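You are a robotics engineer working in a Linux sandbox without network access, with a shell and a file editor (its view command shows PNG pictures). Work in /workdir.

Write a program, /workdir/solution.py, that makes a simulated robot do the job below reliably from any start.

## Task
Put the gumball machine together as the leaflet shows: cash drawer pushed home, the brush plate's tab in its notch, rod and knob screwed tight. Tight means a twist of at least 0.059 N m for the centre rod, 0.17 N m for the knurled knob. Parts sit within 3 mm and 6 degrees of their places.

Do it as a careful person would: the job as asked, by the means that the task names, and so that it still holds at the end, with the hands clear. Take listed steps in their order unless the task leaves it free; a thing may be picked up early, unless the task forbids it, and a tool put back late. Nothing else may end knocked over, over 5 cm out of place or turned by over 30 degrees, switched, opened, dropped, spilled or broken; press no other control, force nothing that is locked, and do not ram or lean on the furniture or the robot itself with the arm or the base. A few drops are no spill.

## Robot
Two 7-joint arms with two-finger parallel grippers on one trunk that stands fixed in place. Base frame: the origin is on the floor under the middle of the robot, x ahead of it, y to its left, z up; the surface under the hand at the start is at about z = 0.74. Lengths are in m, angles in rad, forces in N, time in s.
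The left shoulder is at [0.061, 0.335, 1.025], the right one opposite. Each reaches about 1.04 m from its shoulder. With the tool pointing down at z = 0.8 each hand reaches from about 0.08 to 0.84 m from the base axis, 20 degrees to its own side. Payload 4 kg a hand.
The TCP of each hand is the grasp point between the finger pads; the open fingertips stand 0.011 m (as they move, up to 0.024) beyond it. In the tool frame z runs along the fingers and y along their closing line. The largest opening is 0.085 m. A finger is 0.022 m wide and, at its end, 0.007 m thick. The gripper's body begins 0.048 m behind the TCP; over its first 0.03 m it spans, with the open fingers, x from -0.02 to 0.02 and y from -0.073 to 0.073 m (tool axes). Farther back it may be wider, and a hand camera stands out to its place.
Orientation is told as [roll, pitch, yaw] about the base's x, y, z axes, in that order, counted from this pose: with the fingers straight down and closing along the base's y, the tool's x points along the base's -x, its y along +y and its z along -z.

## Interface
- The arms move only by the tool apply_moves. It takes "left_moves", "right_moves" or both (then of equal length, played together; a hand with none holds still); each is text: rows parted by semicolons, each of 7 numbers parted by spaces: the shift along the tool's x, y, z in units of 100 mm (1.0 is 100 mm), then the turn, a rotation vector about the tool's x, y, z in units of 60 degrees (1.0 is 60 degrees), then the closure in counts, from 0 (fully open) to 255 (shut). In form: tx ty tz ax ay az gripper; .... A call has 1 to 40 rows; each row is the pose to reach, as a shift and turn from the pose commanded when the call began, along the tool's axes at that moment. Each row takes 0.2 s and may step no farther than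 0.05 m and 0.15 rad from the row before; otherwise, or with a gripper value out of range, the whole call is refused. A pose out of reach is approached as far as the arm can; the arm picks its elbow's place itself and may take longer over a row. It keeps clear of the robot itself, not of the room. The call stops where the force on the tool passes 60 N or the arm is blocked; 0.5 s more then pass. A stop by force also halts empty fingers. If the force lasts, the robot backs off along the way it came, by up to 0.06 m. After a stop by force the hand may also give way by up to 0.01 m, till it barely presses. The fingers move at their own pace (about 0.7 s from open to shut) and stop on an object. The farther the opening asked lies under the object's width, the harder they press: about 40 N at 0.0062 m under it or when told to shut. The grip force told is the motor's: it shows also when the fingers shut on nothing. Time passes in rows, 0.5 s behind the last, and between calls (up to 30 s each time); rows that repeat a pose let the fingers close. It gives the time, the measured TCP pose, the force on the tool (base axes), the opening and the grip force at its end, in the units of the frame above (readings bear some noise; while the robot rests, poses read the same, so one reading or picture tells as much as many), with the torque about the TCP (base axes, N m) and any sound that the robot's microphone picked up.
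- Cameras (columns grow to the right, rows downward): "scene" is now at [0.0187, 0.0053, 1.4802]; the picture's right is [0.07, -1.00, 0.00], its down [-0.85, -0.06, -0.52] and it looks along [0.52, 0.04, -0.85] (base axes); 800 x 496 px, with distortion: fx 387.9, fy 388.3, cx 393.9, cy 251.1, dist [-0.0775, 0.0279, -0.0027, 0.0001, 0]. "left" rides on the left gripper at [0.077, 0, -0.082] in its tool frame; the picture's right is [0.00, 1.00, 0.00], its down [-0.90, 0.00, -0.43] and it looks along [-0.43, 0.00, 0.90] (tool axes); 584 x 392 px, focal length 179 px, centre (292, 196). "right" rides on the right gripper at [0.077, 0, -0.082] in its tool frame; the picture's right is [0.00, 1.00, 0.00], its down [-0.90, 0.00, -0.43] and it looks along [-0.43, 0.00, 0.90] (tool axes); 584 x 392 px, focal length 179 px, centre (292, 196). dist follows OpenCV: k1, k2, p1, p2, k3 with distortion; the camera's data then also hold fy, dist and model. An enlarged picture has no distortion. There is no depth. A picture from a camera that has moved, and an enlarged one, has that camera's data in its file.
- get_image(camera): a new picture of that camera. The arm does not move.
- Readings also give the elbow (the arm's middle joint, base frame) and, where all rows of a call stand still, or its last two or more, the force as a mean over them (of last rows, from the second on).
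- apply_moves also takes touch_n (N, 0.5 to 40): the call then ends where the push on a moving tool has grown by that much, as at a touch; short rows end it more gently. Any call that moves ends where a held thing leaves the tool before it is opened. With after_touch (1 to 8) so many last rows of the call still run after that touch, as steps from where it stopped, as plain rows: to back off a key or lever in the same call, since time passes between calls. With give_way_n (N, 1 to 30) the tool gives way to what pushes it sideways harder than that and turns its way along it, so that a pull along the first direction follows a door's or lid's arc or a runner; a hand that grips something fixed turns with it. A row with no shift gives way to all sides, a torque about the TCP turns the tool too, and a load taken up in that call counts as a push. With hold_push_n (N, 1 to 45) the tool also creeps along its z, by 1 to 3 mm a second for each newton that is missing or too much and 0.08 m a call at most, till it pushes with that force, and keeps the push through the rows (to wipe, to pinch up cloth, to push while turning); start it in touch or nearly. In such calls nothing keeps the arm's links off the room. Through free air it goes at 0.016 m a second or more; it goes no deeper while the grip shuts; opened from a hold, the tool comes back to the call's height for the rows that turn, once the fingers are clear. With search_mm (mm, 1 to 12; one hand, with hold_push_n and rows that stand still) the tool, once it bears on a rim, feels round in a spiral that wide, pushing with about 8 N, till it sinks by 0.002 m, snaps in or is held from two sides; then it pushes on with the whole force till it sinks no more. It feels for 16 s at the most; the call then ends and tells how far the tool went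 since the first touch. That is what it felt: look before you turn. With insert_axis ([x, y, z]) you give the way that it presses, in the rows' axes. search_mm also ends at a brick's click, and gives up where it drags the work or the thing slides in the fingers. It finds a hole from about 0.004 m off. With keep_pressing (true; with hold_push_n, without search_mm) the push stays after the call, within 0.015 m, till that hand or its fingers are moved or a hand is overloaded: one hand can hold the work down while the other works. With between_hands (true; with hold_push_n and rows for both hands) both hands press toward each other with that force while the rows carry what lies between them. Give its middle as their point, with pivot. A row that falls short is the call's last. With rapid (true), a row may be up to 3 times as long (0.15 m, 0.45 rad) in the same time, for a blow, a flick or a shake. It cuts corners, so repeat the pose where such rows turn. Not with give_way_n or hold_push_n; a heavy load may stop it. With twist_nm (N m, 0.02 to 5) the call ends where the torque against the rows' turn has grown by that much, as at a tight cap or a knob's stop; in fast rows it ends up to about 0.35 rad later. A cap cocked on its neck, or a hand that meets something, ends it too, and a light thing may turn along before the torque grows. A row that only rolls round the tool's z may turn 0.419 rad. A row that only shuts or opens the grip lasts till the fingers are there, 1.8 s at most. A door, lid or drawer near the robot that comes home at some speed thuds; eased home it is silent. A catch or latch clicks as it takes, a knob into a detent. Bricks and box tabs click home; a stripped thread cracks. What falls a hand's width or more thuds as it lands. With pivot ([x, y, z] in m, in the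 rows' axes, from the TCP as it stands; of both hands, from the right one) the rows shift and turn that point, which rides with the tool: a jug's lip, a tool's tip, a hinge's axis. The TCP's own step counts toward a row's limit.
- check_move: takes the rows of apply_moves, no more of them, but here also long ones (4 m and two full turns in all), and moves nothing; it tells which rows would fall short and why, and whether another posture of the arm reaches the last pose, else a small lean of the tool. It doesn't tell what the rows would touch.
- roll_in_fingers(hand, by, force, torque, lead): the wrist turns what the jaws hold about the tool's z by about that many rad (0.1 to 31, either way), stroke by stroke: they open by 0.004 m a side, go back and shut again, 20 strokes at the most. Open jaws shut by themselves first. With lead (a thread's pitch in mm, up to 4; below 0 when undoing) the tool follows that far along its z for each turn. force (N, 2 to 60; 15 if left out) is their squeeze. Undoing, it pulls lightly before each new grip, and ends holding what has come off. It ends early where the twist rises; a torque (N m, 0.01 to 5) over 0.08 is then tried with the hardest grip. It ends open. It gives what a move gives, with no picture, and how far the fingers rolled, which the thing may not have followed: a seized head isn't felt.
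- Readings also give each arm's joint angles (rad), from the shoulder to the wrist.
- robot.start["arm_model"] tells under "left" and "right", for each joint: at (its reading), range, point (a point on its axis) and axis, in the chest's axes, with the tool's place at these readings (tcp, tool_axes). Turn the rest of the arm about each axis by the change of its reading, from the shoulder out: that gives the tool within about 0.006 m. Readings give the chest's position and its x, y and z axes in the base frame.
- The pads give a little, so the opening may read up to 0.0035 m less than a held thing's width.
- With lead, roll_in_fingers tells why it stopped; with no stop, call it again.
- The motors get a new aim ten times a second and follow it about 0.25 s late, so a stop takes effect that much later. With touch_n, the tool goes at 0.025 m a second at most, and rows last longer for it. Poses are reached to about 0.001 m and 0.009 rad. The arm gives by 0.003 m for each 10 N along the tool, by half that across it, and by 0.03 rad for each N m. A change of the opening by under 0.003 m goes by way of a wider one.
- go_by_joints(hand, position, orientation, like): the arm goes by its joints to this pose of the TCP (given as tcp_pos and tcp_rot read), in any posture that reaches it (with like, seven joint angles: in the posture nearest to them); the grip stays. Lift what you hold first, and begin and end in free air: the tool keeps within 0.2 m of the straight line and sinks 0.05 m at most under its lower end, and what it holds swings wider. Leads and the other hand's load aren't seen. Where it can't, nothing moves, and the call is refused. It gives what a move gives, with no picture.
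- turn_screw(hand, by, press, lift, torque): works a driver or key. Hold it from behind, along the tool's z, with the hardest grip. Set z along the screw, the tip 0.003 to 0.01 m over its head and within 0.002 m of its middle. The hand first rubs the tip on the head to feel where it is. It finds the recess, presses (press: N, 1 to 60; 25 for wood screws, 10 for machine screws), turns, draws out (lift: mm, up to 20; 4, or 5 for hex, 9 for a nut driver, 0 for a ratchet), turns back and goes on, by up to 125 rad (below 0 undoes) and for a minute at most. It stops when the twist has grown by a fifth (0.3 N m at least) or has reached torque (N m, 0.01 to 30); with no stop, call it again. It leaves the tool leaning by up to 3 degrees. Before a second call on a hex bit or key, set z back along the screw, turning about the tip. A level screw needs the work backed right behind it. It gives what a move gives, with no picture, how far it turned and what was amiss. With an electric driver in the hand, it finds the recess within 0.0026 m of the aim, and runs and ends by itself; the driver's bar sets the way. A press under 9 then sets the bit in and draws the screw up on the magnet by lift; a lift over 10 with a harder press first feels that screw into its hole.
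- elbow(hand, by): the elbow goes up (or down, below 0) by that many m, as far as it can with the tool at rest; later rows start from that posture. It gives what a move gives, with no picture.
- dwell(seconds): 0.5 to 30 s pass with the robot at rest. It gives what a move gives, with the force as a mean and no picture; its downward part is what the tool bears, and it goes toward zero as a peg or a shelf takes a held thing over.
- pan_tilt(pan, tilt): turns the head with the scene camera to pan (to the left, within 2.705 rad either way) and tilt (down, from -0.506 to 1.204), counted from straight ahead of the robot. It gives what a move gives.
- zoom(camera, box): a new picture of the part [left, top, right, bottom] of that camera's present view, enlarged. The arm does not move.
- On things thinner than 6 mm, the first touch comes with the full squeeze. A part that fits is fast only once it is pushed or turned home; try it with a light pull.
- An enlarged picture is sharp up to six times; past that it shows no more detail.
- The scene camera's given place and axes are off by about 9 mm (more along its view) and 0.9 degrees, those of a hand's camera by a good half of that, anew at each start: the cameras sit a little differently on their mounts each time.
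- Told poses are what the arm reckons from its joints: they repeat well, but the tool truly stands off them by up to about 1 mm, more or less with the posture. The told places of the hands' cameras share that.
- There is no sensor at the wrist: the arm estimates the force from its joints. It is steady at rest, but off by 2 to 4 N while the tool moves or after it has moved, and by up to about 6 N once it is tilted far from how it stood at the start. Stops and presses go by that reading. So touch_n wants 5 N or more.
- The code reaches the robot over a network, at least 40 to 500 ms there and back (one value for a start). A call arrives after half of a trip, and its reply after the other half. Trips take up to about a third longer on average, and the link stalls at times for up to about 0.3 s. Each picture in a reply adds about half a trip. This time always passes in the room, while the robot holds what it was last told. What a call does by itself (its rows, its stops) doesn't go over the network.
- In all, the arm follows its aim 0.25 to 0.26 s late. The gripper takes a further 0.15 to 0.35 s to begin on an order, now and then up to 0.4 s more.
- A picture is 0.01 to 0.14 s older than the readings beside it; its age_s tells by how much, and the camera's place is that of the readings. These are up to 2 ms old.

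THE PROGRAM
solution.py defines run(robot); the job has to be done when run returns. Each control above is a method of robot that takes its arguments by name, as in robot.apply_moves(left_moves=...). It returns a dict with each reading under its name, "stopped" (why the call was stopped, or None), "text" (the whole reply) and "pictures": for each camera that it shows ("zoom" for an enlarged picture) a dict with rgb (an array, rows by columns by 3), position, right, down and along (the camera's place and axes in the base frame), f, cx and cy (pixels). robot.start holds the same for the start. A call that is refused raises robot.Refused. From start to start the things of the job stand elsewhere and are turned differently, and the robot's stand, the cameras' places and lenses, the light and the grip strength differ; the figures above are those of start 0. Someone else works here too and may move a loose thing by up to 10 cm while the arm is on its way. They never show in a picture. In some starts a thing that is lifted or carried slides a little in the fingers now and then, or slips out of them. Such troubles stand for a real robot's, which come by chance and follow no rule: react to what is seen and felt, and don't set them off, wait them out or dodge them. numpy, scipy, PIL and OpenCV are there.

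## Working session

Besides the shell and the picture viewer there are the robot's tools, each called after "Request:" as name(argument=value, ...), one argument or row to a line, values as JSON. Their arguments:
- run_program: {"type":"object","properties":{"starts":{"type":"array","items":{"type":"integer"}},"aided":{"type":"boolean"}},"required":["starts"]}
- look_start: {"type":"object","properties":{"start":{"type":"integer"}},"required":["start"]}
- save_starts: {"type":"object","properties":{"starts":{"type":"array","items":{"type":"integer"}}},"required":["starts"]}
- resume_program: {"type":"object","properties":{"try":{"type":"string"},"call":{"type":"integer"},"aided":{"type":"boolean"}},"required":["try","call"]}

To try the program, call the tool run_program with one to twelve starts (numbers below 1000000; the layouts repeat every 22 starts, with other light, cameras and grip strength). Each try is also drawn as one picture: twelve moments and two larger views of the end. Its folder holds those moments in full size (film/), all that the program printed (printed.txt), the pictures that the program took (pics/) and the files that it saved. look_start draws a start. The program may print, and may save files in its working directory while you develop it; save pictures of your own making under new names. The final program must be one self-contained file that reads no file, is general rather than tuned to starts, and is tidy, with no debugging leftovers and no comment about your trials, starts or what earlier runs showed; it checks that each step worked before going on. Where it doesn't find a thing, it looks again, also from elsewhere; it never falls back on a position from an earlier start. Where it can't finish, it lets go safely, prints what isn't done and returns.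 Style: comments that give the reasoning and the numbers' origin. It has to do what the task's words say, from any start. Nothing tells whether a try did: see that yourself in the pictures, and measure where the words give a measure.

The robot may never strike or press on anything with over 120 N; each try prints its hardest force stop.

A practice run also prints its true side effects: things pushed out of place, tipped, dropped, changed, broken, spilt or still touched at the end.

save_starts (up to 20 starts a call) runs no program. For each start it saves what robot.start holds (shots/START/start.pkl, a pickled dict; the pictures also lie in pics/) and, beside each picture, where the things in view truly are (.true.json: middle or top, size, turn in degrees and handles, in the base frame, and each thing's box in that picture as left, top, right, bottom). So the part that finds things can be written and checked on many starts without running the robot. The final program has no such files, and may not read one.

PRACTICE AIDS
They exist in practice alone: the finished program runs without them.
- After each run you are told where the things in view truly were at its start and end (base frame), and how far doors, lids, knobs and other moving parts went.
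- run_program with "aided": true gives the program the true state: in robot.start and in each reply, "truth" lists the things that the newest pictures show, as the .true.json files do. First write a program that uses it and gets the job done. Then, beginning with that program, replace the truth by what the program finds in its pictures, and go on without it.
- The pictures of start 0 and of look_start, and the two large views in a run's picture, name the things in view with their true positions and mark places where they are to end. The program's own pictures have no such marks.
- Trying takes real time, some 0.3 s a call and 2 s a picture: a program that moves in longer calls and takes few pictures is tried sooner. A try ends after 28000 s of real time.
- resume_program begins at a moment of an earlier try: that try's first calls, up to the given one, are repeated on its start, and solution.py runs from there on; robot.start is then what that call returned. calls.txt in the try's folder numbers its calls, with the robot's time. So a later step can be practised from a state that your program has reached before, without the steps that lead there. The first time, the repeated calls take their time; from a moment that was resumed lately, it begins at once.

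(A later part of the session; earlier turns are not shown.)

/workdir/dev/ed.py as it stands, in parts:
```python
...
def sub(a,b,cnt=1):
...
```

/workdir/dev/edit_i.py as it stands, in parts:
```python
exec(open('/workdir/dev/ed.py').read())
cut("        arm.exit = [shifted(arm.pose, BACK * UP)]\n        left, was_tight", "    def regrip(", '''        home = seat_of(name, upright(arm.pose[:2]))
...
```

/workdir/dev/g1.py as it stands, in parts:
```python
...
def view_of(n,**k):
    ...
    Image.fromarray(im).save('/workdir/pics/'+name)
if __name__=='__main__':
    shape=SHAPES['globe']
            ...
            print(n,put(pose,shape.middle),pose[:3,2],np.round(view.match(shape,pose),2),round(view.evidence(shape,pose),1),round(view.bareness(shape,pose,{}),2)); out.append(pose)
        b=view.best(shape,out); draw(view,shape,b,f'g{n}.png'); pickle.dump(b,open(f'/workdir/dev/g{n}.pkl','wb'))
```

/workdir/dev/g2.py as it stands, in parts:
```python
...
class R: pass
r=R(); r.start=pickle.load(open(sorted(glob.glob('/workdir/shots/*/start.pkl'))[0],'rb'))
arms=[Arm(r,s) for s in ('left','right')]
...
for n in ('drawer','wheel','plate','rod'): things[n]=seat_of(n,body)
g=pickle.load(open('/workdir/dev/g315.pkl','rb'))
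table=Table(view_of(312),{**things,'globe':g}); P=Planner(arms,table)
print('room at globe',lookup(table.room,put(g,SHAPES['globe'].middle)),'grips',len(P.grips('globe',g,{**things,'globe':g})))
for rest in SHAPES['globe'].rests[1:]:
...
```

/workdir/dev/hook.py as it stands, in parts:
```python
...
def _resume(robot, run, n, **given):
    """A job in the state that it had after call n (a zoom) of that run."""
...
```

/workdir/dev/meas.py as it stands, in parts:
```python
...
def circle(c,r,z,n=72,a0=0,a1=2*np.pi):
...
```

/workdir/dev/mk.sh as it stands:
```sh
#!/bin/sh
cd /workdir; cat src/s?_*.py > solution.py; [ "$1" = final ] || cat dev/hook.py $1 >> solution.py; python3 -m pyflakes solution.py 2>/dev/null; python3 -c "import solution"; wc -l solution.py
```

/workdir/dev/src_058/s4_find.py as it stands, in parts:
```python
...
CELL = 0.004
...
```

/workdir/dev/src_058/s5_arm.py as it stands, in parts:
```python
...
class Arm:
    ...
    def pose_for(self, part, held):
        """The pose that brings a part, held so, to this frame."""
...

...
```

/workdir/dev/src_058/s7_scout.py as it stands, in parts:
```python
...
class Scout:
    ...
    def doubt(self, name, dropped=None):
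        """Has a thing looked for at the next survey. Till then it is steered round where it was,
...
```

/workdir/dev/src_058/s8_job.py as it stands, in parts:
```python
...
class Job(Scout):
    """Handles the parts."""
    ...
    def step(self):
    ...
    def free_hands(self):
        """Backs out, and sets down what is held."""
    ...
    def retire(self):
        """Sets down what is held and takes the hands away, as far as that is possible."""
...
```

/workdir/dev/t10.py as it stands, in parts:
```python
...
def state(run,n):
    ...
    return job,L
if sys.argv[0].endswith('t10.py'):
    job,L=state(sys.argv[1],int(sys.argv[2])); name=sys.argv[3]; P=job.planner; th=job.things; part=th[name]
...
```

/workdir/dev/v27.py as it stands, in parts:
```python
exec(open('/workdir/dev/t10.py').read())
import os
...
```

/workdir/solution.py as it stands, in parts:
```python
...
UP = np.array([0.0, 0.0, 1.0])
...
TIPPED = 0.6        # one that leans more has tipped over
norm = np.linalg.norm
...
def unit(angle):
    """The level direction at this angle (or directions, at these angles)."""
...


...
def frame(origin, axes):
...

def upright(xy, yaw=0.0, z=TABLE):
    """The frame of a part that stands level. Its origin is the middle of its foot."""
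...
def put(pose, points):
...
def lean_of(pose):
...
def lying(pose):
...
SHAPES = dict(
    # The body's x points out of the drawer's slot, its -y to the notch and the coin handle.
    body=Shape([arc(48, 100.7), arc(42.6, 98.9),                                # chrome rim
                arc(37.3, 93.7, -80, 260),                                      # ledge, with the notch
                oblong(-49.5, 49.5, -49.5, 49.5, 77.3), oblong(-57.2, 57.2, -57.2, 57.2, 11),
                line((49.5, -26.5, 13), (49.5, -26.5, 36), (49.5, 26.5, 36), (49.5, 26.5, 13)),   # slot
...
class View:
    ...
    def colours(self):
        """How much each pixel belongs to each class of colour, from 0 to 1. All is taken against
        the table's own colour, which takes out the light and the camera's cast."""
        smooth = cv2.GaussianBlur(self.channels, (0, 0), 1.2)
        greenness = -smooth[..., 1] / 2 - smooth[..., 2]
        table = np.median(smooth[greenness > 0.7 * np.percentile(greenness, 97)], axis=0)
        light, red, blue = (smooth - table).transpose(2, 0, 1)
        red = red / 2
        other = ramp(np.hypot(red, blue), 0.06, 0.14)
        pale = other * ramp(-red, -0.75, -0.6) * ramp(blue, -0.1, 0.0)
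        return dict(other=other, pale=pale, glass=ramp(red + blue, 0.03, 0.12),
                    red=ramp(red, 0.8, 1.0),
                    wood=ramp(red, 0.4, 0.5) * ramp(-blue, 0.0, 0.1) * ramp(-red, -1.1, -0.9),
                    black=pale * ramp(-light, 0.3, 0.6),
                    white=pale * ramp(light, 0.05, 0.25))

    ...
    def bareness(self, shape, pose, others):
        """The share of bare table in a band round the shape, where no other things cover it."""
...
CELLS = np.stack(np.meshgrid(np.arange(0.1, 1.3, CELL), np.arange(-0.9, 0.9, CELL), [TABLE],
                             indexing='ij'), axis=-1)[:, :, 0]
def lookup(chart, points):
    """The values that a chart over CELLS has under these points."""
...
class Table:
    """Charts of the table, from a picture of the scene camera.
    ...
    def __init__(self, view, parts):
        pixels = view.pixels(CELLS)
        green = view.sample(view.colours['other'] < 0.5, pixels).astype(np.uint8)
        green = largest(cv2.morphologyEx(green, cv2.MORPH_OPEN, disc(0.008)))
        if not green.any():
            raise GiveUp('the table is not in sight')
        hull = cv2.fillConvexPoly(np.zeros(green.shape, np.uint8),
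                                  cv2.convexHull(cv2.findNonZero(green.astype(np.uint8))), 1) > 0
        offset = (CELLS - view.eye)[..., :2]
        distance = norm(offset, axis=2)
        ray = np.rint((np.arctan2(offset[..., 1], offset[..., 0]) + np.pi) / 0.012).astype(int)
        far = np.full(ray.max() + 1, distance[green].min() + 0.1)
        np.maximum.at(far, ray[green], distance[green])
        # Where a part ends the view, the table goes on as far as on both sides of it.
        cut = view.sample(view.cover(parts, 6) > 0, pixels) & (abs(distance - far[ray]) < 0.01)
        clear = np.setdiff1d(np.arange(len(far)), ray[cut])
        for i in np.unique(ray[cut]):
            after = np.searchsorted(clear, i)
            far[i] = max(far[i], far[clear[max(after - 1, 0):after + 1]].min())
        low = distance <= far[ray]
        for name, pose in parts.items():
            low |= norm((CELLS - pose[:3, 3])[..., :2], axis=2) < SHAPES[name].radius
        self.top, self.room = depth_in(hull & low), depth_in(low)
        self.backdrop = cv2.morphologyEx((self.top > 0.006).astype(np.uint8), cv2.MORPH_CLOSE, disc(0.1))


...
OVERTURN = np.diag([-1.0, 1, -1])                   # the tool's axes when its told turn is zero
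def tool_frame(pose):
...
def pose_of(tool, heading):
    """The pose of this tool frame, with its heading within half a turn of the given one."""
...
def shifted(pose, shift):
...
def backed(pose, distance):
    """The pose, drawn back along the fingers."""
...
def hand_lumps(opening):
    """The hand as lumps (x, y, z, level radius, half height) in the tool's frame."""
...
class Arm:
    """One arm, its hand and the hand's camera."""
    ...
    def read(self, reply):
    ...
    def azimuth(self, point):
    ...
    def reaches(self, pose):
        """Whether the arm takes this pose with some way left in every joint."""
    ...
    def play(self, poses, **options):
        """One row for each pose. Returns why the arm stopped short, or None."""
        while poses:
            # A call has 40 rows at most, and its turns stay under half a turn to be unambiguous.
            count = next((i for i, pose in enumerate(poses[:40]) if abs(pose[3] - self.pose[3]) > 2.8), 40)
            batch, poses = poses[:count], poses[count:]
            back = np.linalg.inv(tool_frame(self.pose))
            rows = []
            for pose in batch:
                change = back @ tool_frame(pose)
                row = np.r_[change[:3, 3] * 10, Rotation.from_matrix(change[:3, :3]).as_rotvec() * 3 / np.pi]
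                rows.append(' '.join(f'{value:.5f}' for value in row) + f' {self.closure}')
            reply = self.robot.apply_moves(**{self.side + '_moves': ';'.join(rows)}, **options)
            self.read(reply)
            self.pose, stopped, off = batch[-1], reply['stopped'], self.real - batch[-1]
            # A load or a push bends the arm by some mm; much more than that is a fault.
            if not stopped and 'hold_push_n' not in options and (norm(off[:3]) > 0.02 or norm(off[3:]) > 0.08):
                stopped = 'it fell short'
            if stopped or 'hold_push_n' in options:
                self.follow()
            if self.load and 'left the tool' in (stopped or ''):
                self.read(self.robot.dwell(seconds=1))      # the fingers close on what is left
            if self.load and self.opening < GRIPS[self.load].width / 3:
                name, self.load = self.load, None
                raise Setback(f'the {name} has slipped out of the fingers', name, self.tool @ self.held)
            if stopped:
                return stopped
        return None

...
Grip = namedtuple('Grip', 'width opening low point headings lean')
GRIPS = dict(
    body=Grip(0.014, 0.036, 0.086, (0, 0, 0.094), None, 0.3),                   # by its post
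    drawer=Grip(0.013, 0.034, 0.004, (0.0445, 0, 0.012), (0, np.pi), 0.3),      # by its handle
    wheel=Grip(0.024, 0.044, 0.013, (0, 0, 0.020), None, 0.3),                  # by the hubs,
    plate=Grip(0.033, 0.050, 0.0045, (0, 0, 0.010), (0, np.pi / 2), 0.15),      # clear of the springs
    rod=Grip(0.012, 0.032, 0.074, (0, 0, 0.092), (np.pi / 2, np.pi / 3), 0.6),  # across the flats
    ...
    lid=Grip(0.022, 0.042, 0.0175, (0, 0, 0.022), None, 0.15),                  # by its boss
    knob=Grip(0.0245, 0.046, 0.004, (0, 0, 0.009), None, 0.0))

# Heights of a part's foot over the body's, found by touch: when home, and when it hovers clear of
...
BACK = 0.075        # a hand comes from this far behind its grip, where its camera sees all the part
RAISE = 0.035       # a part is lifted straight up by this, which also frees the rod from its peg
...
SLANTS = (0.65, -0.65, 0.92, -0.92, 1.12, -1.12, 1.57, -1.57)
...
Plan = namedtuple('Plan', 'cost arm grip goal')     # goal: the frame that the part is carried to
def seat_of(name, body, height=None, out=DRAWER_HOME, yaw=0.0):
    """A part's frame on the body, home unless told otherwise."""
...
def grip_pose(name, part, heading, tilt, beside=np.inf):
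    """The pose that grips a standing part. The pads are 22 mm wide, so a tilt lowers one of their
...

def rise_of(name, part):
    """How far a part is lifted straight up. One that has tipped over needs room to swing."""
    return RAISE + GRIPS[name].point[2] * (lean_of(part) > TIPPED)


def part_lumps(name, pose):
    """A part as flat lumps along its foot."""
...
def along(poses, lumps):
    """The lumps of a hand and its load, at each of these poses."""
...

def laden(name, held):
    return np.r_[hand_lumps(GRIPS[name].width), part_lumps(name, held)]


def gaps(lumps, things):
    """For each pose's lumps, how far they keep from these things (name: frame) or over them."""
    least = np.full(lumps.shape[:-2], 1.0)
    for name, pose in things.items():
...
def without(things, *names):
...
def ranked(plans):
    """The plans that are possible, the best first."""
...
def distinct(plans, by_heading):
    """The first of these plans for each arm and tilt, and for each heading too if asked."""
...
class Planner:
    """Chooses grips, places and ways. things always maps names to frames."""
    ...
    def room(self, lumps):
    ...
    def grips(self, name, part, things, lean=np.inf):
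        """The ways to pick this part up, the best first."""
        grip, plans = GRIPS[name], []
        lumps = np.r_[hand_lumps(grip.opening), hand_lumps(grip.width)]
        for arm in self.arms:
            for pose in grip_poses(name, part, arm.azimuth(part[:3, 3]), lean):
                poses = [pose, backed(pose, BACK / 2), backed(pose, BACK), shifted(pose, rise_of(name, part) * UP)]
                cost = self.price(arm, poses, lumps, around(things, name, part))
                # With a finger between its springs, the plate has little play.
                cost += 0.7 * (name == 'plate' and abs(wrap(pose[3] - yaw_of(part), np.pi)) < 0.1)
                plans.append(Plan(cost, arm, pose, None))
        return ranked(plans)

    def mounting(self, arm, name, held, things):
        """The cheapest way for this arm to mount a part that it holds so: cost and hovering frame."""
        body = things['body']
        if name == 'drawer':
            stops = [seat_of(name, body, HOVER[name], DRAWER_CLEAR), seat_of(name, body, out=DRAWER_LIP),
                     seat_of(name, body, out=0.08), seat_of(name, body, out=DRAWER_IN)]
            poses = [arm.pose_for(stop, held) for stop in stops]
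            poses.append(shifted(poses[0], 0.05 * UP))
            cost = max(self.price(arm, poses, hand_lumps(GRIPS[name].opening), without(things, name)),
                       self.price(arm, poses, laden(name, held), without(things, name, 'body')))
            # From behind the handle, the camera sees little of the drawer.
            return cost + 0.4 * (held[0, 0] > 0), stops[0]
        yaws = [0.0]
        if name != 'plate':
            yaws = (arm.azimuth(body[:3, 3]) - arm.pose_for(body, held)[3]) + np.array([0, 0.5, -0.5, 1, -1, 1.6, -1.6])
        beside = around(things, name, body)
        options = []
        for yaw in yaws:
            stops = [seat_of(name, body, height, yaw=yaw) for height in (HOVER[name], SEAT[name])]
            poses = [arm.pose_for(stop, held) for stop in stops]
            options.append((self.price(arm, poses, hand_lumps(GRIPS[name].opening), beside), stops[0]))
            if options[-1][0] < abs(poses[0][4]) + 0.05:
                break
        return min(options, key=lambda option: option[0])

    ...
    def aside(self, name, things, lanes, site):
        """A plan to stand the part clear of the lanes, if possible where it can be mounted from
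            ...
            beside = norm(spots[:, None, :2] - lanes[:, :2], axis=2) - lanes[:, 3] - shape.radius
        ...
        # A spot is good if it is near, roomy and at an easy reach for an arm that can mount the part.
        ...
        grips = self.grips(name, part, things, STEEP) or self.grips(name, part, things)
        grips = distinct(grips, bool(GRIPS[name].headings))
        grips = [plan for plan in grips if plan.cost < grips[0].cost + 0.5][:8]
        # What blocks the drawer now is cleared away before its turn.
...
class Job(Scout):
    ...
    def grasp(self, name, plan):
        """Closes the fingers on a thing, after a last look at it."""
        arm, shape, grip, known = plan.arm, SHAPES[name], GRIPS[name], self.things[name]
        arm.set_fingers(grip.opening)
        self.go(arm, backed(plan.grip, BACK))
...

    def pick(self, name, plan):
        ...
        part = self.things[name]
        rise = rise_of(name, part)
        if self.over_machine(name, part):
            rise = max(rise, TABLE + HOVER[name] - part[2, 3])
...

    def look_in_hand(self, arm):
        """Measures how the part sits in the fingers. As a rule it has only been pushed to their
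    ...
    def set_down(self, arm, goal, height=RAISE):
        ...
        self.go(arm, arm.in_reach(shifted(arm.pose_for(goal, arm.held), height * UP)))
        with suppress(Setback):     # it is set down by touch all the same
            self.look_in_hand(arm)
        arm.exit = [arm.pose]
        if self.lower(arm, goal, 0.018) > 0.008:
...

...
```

```bash
cd /workdir; cat dev/ed.py; python3 - <<'EOF'
exec(open('/workdir/dev/ed.py').read())
sub("""        greenness = -smooth[..., 1] / 2 - smooth[..., 2]
""","""        # Green against red and blue. An orange carton, with next to no blue, would outdo the table.
        greenness = (-smooth[..., 1] / 2 - smooth[..., 2]) * (smooth[..., 1] < 0.2)
""")
sub("""    knob=Grip(0.0245, 0.046, 0.004, (0, 0, 0.009), None, 0.0))
""","""    knob=Grip(0.0245, 0.046, 0.004, (0, 0, 0.009), None, 0.0),
    # The wall of the globe's foot, 8 mm high, in a frame on its edge whose z points out of the globe.
    foot=Grip(0.003, 0.076, -0.0065, (0, 0, 0), None, 0.0))
FOOT = 0.040        # that wall's radius
""")
sub("""def rise_of(name, part):
    \"\"\"How far a part is lifted straight up. One that has tipped over needs room to swing.\"\"\"
    return RAISE + GRIPS[name].point[2] * (lean_of(part) > TIPPED)
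""","""def grip_of(name, held):
    \"\"\"The grip on a part that has this frame in the tool's.\"\"\"
    return GRIPS['foot' if name == 'globe' and abs(held[1, 3]) > FOOT / 2 else name]


def rise_of(grip, part):
    \"\"\"How far a part is lifted straight up. One that has tipped over needs room to swing.\"\"\"
    return RAISE + grip.point[2] * (lean_of(part) > TIPPED)
""")
sub("shifted(pose, rise_of(name, part) * UP)]","shifted(pose, rise_of(grip, part) * UP)]")
sub("        rise = rise_of(name, part)\n","        rise = rise_of(grip_of(name, arm.held), part)\n")
sub("""def laden(name, held):
    return np.r_[hand_lumps(GRIPS[name].width), part_lumps(name, held)]
""","""def laden(name, held):
    \"\"\"The lumps of a hand with this load. A globe held by its foot lies on its side, and counts as
    the ball that holds all of it.\"\"\"
    grip = grip_of(name, held)
    load = [[*put(held, SHAPES[name].middle), 0.07, 0.07]] if grip is GRIPS['foot'] else part_lumps(name, held)
    return np.r_[hand_lumps(grip.width), load]
""")
sub("""    def mounting(self, arm, name, held, things):
""","""    def pinches(self, globe, things):
        \"\"\"The ways to pick a lying globe up by the wall of its foot, the best first. It is pinched at
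        its side, where the closing line is level.\"\"\"
        foot, plans = globe @ frame(np.zeros(3), OVERTURN), []
        headings = np.arctan2(foot[2, 1], foot[2, 0]) + np.array([0, np.pi])
        # With more slant, the inner finger would meet the wall a second time.
        for arm, heading, tilt, side in product(self.arms, headings, SLANTS[:6], (FOOT, -FOOT)):
            wall = upright(side * unit(heading + np.pi / 2), z=0)
            pose = pose_of(foot @ tool_frame(grip_pose('foot', wall, heading, tilt)), arm.azimuth(globe[:3, 3]))
            poses = [pose, backed(pose, BACK), shifted(pose, RAISE * UP)]
            cost = self.price(arm, poses, hand_lumps(GRIPS['foot'].opening), without(things, 'globe'))
            plans.append(Plan(cost, arm, pose, None))
        return ranked(plans)

    def mounting(self, arm, name, held, things):
""")
sub("""        grips = distinct(grips, bool(GRIPS[name].headings))
""","""        if not grips and name == 'globe' and lying(part):       # it is first laid with its neck in reach
            grips = self.pinches(part, things)
        grips = distinct(grips, bool(GRIPS[name].headings))
""")
sub("self.opening < GRIPS[self.load].width / 3:","self.opening < grip_of(self.load, self.held).width / 3:")
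sub("""        arm, shape, grip, known = plan.arm, SHAPES[name], GRIPS[name], self.things[name]
""","""        arm, shape, known = plan.arm, SHAPES[name], self.things[name]
        grip = grip_of(name, np.linalg.inv(tool_frame(plan.grip)) @ known)
""")
sub("""        with suppress(Setback):     # it is set down by touch all the same
            self.look_in_hand(arm)
""","""        if grip_of(name, arm.held) is GRIPS[name]:
            with suppress(Setback):     # it is set down by touch all the same
                self.look_in_hand(arm)
""")
sub("low |= norm((CELLS - pose[:3, 3])[..., :2], axis=2) < SHAPES[name].radius","low |= norm((CELLS - put(pose, SHAPES[name].middle))[..., :2], axis=2) < SHAPES[name].radius")
EOF
sh dev/mk.sh final; grep -n "GRIPS\b" solution.py | grep -v "GRIPS\[" 
cat > dev/g4.py <<'EOF'
import sys; sys.path.insert(0,'/workdir/dev')
from g1 import *
import glob
class R: pass
r=R(); r.start=pickle.load(open(sorted(glob.glob('/workdir/shots/*/start.pkl'))[0],'rb'))
arms=[Arm(r,s) for s in ('left','right')]
body=upright((0.525,-0.001),np.radians(-59))
things=dict(body=body,block=upright((0.705,-0.081)),ring=upright((0.817,-0.007)),lid=upright((0.75,-0.261)),knob=upright((0.556,-0.163)))
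for n in ('drawer','wheel','plate','rod'): things[n]=seat_of(n,body)
g=pickle.load(open('/workdir/dev/g315.pkl','rb'))
table=Table(view_of(312),{**things,'globe':g}); P=Planner(arms,table)
if __name__=='__main__':
  print('bare',view_of(315).bareness(SHAPES['globe'],g,{}),view_of(405).bareness(SHAPES['globe'],g,{}))
  print('room at globe',lookup(table.room,put(g,SHAPES['globe'].middle)),'pinches',len(P.pinches(g,{**things,'globe':g})))
  old=P.price
  def price(arm,poses,lumps,things):
      if all(arm.reaches(p) for p in poses[:1]): print(arm.side,poses[0],[arm.reaches(p) for p in poses],'room %.4f'%P.room(along(poses,lumps)).min())
      return old(arm,poses,lumps,things)
  P.price=price; P.pinches(g,things); P.price=old
  for rest in SHAPES['globe'].rests[:1:-1]:
   for xy in ((0.68,0.25),(0.55,0.35)):
    row=[]; t=time.time()
    for yaw in np.arange(12)*np.pi/6:
        p=upright(xy,yaw)@rest; T={**things,'globe':p}
        gr=P.grips('globe',p,T)
        if gr: row.append('n'); continue
        pl=P.aside('globe',T,np.zeros((0,5)),body)
        row.append('%d:%s'%(len(P.pinches(p,T)),'-' if not pl else '%.1f'%lean_of(pl.goal)))
    print(round(lean_of(rest),2),xy,' '.join(row),'%.0fs'%(time.time()-t),flush=True)
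EOF
timeout 200 python3 dev/g4.py
```

```text
import glob
def sub(a,b,cnt=1):
    hits=[f for f in sorted(glob.glob('/workdir/src/s?_*.py')) if a in open(f).read()]
    n=sum(open(f).read().count(a) for f in hits)
    assert n>=1 and (cnt==0 or n==cnt),(n,a)
    for f in hits:
        s=open(f).read(); open(f,'w').write(s.replace(a,b))
def cut(a,b,new):
    """replace from a up to (not including) b"""
    hits=[f for f in sorted(glob.glob('/workdir/src/s?_*.py')) if a in open(f).read()]
    assert len(hits)==1,(hits,a); s=open(hits[0]).read(); assert s.count(a)==1,a; i=s.index(a); j=s.index(b,i+1) if b else len(s)
    open(hits[0],'w').write(s[:i]+new+s[j:])
2270 solution.py
975:GRIPS = dict(
bare 0.6220437172826776 0.6035300108888595
room at globe 0.055999994 pinches 0
left [ 0.773  0.436  0.843 -0.259  0.141 -0.   ] [np.True_, np.True_, np.True_] room -0.0080
2.16 (0.68, 0.25) 6:2.2 13:2.2 13:2.2 n n 3:2.2 n n n n 12:2.2 6:2.2 4s
2.16 (0.55, 0.35) 4:2.2 10:2.2 15:2.2 14:2.2 12:2.2 7:2.2 n n n n n 10:2.2 4s
1.9 (0.68, 0.25) 6:1.9 16:1.9 15:1.9 n n n n n n n 12:1.9 4:1.9 2s
1.9 (0.55, 0.35) n n n 18:1.9 n 4:1.9 n n n n n n 1s
1.59 (0.68, 0.25) 8:1.6 n n n n n n n n n n 2:1.6 1s
1.59 (0.55, 0.35) n n n n n n n n n n n n 0s
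```

```bash
cd /workdir; cat > dev/g5.py <<'EOF'
import sys; sys.path.insert(0,'/workdir/dev')
from g4 import *
pose=np.array([0.773,0.436,0.843,-0.259,0.141,0])
for p in (pose,backed(pose,BACK)):
    L=along([p],hand_lumps(0.076))[0]; rm=lookup(table.room,L)-L[:,3]
    for l,x in zip(L,rm):
        if x<0.02: print(l,'%.3f'%x)
    print()
im=np.dstack([(table.room>0)*200,(table.top>0)*200,np.zeros(table.top.shape)]).astype(np.uint8)
for l in along([pose],hand_lumps(0.076))[0]:
    c=(l[:2]-CELLS[0,0,:2])/CELL; cv2.circle(im,(int(c[1]),int(c[0])),int(l[3]/CELL),(0,0,255),1)
Image.fromarray(cv2.resize(im[::-1,::-1].copy(),None,fx=2,fy=2,interpolation=0)).save('pics/m1.png')
EOF
python3 dev/g5.py; python3 - <<'EOF'
import json,glob
for f in glob.glob('/workdir/shots/5/pics/*scene.true.json'):
    for t in json.load(open(f)):
        if isinstance(t,dict) and 'carton' in t.get('name',''): print(t)
EOF
ls runs/038_start28 runs/038_start30 runs/038_start31; grep -n "fallen globe\|ASIDE\|Trying" runs/038_start30/printed.txt | head -8; sed -n 286,297p runs/038_start28/calls.txt
```

```text
[0.791 0.475 0.835 0.007 0.007] 0.017
[0.779 0.478 0.834 0.007 0.007] 0.019
[0.783 0.481 0.856 0.013 0.013] 0.009
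[0.781 0.488 0.883 0.02  0.02 ] -0.003
[0.779 0.489 0.9   0.021 0.021] -0.004
[0.846 0.417 0.949 0.02  0.02 ] -0.008

[0.78  0.477 0.91  0.007 0.007] 0.019
[0.773 0.484 0.931 0.013 0.013] 0.013
[0.771 0.49  0.957 0.02  0.02 ] 0.002
[0.769 0.492 0.975 0.021 0.021] 0.005
[0.836 0.419 1.023 0.02  0.02 ] 0.004

runs/038_start28:
calls.txt
film
film.png
log.pkl
pics
printed.txt
solution.py
states.pkl

runs/038_start30:
calls.txt
film
film.png
log.pkl
pics
printed.txt
solution.py
states.pkl

runs/038_start31:
calls.txt
film
film.png
log.pkl
pics
printed.txt
solution.py
states.pkl
15:[74 170s] ASIDE drawer
59:Trying again: forced.
65:[191 403s] ASIDE rod
76:[212 458s] ASIDE rod
77:Trying again: no hand can take the rod to a free place.
81:[217 472s] ASIDE rod
82:Trying again: no hand can take the rod to a free place.
86:[222 487s] ASIDE rod
286 917.2 s apply_moves
287 921.0 s apply_moves
288 923.4 s apply_moves
289 924.8 s apply_moves
290 926.8 s apply_moves
291 933.3 s apply_moves
292 933.7 s zoom
293 949.2 s apply_moves
294 950.5 s dwell
295 951.0 s zoom
296 957.1 s apply_moves
297 957.5 s zoom
```

View /workdir/pics/m1.png

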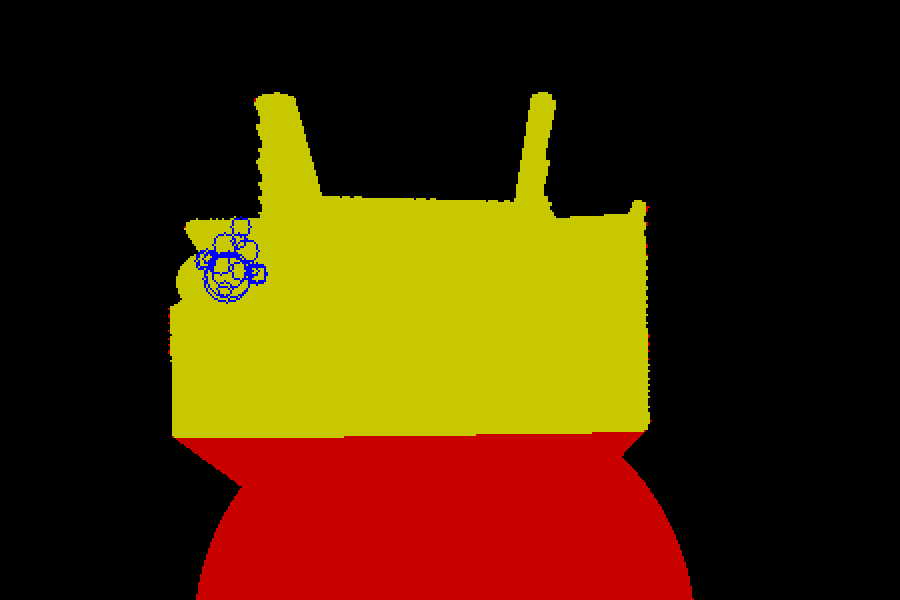

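```bash
cd /workdir; cat > dev/g6.py <<'EOF'
exec(open('/workdir/dev/t10.py').read().split("if sys.argv[0]")[0])
np.set_printoptions(precision=3,suppress=True)
job,L=state('038_start28',297)
fresh=Job(R); print(set(vars(job))^set(vars(fresh)), set(vars(job.arms[0]))^set(vars(fresh.arms[0])))
print(job.done,job.mounted,job.doubted,job.fallen,job.site is not None,job.scene_error,{k:v[:2,3] for k,v in job.things.items()})
g=job.things['globe']; print(put(g,SHAPES['globe'].middle),g[:3,2])
P=job.planner; print(len(P.grips('globe',g,job.things)),[(p.arm.side,p.grip,round(p.cost,2)) for p in P.pinches(g,job.things)])
pl=P.aside('globe',job.things,np.zeros((0,5)),job.things['body']); print(pl.arm.side,pl.grip,pl.cost,put(pl.goal,SHAPES['globe'].middle),pl.goal[:3,2])
held=np.linalg.inv(tool_frame(pl.grip))@g; print('end pose',pl.arm.pose_for(pl.goal,held))
T={**job.things,'globe':pl.goal}
p2=P.aside('globe',T,np.zeros((0,5)),job.things['body']); print(p2.arm.side,p2.grip,p2.cost,p2.goal[:3,3],p2.goal[:3,2])
held=np.linalg.inv(tool_frame(p2.grip))@pl.goal; print('end pose',p2.arm.pose_for(p2.goal,held))
EOF
python3 dev/g6.py 038_start28; sed -n 1,12p dev/lv.py
```

```text
set() set()
['drawer', 'wheel', 'plate', 'rod'] ['drawer', 'wheel', 'plate', 'rod'] {'globe'} {'globe'} True 0.0 {'body': array([0.582, 0.09 ]), 'rod': array([0.582, 0.09 ]), 'block': array([ 0.603, -0.1  ]), 'lid': array([ 0.736, -0.325]), 'wheel': array([0.582, 0.09 ]), 'drawer': array([0.566, 0.108]), 'ring': array([ 0.757, -0.087]), 'plate': array([0.582, 0.09 ]), 'globe': array([0.608, 0.314]), 'knob': array([0.439, 0.022])}
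[0.592 0.269 0.793] [-0.282 -0.782 -0.556]
0 [('left', array([ 0.573,  0.334,  0.844,  1.225, -0.062, -0.   ]), np.float64(0.14)), ('left', array([ 0.648,  0.307,  0.844,  1.225, -0.062, -0.   ]), np.float64(0.14)), ('left', array([ 0.571,  0.331,  0.844,  1.225,  0.138, -0.   ]), np.float64(0.21)), ('left', array([ 0.647,  0.304,  0.844,  1.225,  0.138, -0.   ]), np.float64(0.22)), ('left', array([ 0.648,  0.307,  0.844, -1.917,  0.062,  0.   ]), np.float64(0.24)), ('left', array([ 0.573,  0.334,  0.844, -1.917,  0.062,  0.   ]), np.float64(0.24)), ('left', array([ 0.647,  0.304,  0.844, -1.917, -0.138,  0.   ]), np.float64(0.31)), ('left', array([ 0.571,  0.331,  0.844, -1.917, -0.138,  0.   ]), np.float64(0.32)), ('left', array([ 0.574,  0.338,  0.843,  1.225, -0.332, -0.   ]), np.float64(0.41)), ('left', array([ 0.649,  0.31 ,  0.843,  1.225, -0.332, -0.   ]), np.float64(0.41)), ('left', array([ 0.649,  0.31 ,  0.843, -1.917,  0.332,  0.   ]), np.float64(0.51)), ('left', array([ 0.574,  0.338,  0.843, -1.917,  0.332,  0.   ]), np.float64(0.52))]
left [ 0.573  0.334  0.844  1.225 -0.062 -0.   ] 1.3039319779874803 [0.62  0.3   0.793] [-0.83   0.052 -0.556]
end pose [ 0.677  0.337  0.844 -0.063 -0.062 -0.   ]
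right [ 0.56   0.304  0.766 -0.063  1.04   0.   ] 2.5004804118777177 [0.66 0.3  0.74] [0. 0. 1.]
end pose [ 0.649  0.299  0.861  3.215 -1.12  -0.   ]
import pickle,sys,time,glob,json
for f in sorted(glob.glob('/workdir/src/s?_*.py')): exec(open(f).read())
exec(open('/workdir/dev/vt.py').read().split("np.set_printoptions")[1].join(["np.set_printoptions",""]))
def load(run):
    d='/workdir/runs/'+run; L=pickle.load(open(d+'/log.pkl','rb'))
    for e,f in zip(L,sorted(glob.glob(d+'/pics/*_zoom.png'),key=lambda f:int(f.split('/')[-1].split('_')[0]))[-len(L):]): e['file']=f
    return {e['n']:e for e in L}
def view_of(e,mount=None):
    pic=dict(e['pic']); pic['rgb']=cv2.imread(e['file'])[:,:,::-1].copy()
    if 'told' in e:
        v=View(pic,e['told'],e['mount'] if mount is None else mount); v.hidden=v.blind=v.outline(e['tool'],finger_solids(e['opening']))
    else: v=View(pic,camera_of(pic),np.zeros(6) if mount is None else mount)
```

```bash
cd /workdir; cat > dev/_res.py <<'F'
@_dev
def run(robot):
    job=_resume(robot,'038_start28',297)
    try:
        for _ in range(7):
            try:
                job.free_hands()
                if 'globe' in job.done: break
                job.step()
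            except job.failures as s:
                print('Trying again:',s)
                if getattr(s,'lost',None): job.doubt(s.lost,s.dropped)
    except GiveUp as e: print('Giving up',e); job.retire()
F
sh dev/mk.sh dev/_res.py
```

```text
2405 solution.py
```

Request:
resume_program(
  try="038_start28",
  call=297,
  aided=true,
)

```text
start 28: the program ran to its end; ended at 1260 s after 81 calls; force stops 0; side effects: gm globe is still touched; picture: runs/061_start28/film.png
truly, at the start (base frame, m): gumball machine body middle [0.587, 0.094, 0.797], turned 130.0 degrees; cash drawer middle [0.495, -0.078, 0.752], turned -94.0 degrees; dispensing wheel middle [0.43, 0.186, 0.753], turned -152.0 degrees; brush plate middle [0.478, 0.374, 0.747], turned 45.0 degrees; machine globe middle [0.615, 0.326, 0.796], turned 77.0 degrees; top ring middle [0.758, -0.088, 0.746], turned 52.0 degrees; machine lid middle [0.736, -0.326, 0.753], turned -155.0 degrees; centre rod middle [0.603, -0.101, 0.819], turned -98.0 degrees; knurled knob middle [0.44, 0.021, 0.749], turned -173.0 degrees; peg block middle [0.603, -0.101, 0.753], turned -98.0 degrees
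truly, at the end (base frame, m): gumball machine body middle [0.587, 0.094, 0.797], turned 130.0 degrees; cash drawer middle [0.567, 0.108, 0.764], turned 130.0 degrees; dispensing wheel middle [0.583, 0.09, 0.831], turned -155.0 degrees; brush plate middle [0.584, 0.091, 0.836], turned 130.0 degrees; machine globe middle [0.733, 0.281, 0.842], turned -126.0 degrees; top ring middle [0.758, -0.088, 0.746], turned 52.0 degrees; machine lid middle [0.736, -0.326, 0.753], turned -155.0 degrees; centre rod middle [0.582, 0.09, 0.912], turned 127.0 degrees; toffee carton middle [0.88, 0.425, 0.89], turned -93.0 degrees; toffee carton middle [0.88, 0.425, 0.79], turned -89.0 degrees; toffee carton middle [1.0, 0.425, 0.89], turned -93.0 degrees; toffee carton middle [1.0, 0.425, 0.79], turned -89.0 degrees; leaflet middle [0.948, 0.029, 0.873], turned -92.0 degrees; peg block middle [0.603, -0.101, 0.753], turned -98.0 degrees
rasp globe m 0.72/0.94 lean 124.6 err [ 15.4  43.6 125.7] tt124
[309 1009s]   MOVED globe [3. 0. 1.] yaw 1.0 tilt 127
[309 1009s]   opening 3.2
[313 1020s]   lowered short -1.9 off [0.4 0.3] F [-0.3  0.8  1.2]
[315 1024s] DOUBT globe dropped from [666.2 297.1 826.1]
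[320 1053s]   measure_fallen globe m 0.64/1.00 lean 124.2 err [ 40.2 -23.1 118.2] tt124
[320 1053s]   fallen globe mid [613.5 248.9 792.5] lean 124.2 true [614. 249. 793.] 124
[320 1053s] ASIDE globe
[320 1053s] GRASP globe left h -0.51 t -0.05 cost 1.26
[324 1063s]   grasp globe m 0.78/0.94 lean 124.4 err [ 40.2 -23.2 118.6] tt124
[327 1071s]   MOVED globe [ 1. -6.  0.] yaw 1.0 tilt 126
[327 1071s]   opening 3.6
[331 1079s]   lowered short -0.9 off [0.5 0.7] F [-0.3  2.2  1.8]
[333 1083s] DOUBT globe dropped from [706.5 275.7 825.2]
[338 1116s]   measure_fallen globe m 0.66/1.00 lean 123.7 err [ 45.2  10.3 129.2] tt123
[338 1116s]   fallen globe mid [662.4 290.8 791.9] lean 123.7 true [663. 291. 792.] 123
[338 1116s] ASIDE globe
[338 1116s] GRASP globe right h 3.37 t -0.59 cost 2.90
[344 1138s]   grasp globe m 0.48/0.79 lean 123.1 err [ 46.4  11.  129.2] tt123
[347 1146s]   opening 51.2
[351 1156s]   look_in_hand globe m 0.21/0.31 lean 123.7 err [ 46.8   3.5 129.3] tt124
[351 1156s]   look_in_hand globe m 0.46/0.30 lean 131.4 err [ 37.5   3.2 137.8] tt124
[351 1156s]   held: grip point at [-3.6  0.3 14.3] lean 131.4
[353 1162s]   lowered short 0.2 off [-0.7  1.1] F [-3.  -1.8  2.1]
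[355 1165s] DOUBT globe dropped from [707.  282.7 824.4]
[361 1205s]   measure_fallen globe m 0.67/1.00 lean 123.8 err [ 46.3   2.1 128.8] tt123
[361 1205s]   fallen globe mid [659.4 279.4 791.4] lean 123.8 true [660. 280. 792.] 123
[361 1205s] ASIDE globe
[361 1205s] GRASP globe right h 0.06 t 1.04 cost 2.49
[366 1224s]   grasp globe m 0.50/1.00 lean 122.1 err [ 47.7   2.8 127.6] tt123
[369 1232s]   opening 51.2
[374 1255s]   look_in_hand globe m 0.06/0.88 lean 0.0 err [-33.1  -2.7  26. ] tt37
[374 1255s]   look_in_hand globe m 0.28/0.90 lean 28.6 err [30.2 -1.2 41.9] tt37
[374 1255s]   held: grip point at [-0.5 -0.  25. ] lean 28.6
[375 1258s]   lowered short 24.0 off [16.2 -0.5] F [-2.6 -2.3 -1.6]
Trying again: something is in the way of the globe
[376 1260s] PUT BACK globe
Trying again: there is no free place for the globe
[376 1260s] PUT BACK globe
Trying again: there is no free place for the globe
[376 1260s] PUT BACK globe
Trying again: there is no free place for the globe
[376 1260s] END real 1275s cpu 103s
```

```bash
cd /workdir; head -20 runs/061_start28/printed.txt | cut -c1-170; python3 dev/lv.py 061_start28 3 320 338 344 351 361 366 374
```

```text
[302 989s]   measure_fallen globe m 0.63/1.00 lean 125.0 err [ 15.   43.1 125.4] tt124
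[302 989s]   fallen globe mid [592.2 269.6 792.1] lean 125.0 true [593. 270. 793.] 124
[302 989s] ASIDE globe
[302 989s] GRASP globe left h 1.22 t -0.04 cost 1.28
[306 1001s]   grasp globe m 0.72/0.94 lean 124.6 err [ 15.4  43.6 125.7] tt124
[309 1009s]   MOVED globe [3. 0. 1.] yaw 1.0 tilt 127
[309 1009s]   opening 3.2
[313 1020s]   lowered short -1.9 off [0.4 0.3] F [-0.3  0.8  1.2]
[315 1024s] DOUBT globe dropped from [666.2 297.1 826.1]
[320 1053s]   measure_fallen globe m 0.64/1.00 lean 124.2 err [ 40.2 -23.1 118.2] tt124
[320 1053s]   fallen globe mid [613.5 248.9 792.5] lean 124.2 true [614. 249. 793.] 124
[320 1053s] ASIDE globe
[320 1053s] GRASP globe left h -0.51 t -0.05 cost 1.26
[324 1063s]   grasp globe m 0.78/0.94 lean 124.4 err [ 40.2 -23.2 118.6] tt124
[327 1071s]   MOVED globe [ 1. -6.  0.] yaw 1.0 tilt 126
[327 1071s]   opening 3.6
[331 1079s]   lowered short -0.9 off [0.5 0.7] F [-0.3  2.2  1.8]
[333 1083s] DOUBT globe dropped from [706.5 275.7 825.2]
[338 1116s]   measure_fallen globe m 0.66/1.00 lean 123.7 err [ 45.2  10.3 129.2] tt123
[338 1116s]   fallen globe mid [662.4 290.8 791.9] lean 123.7 true [663. 291. 792.] 123
```

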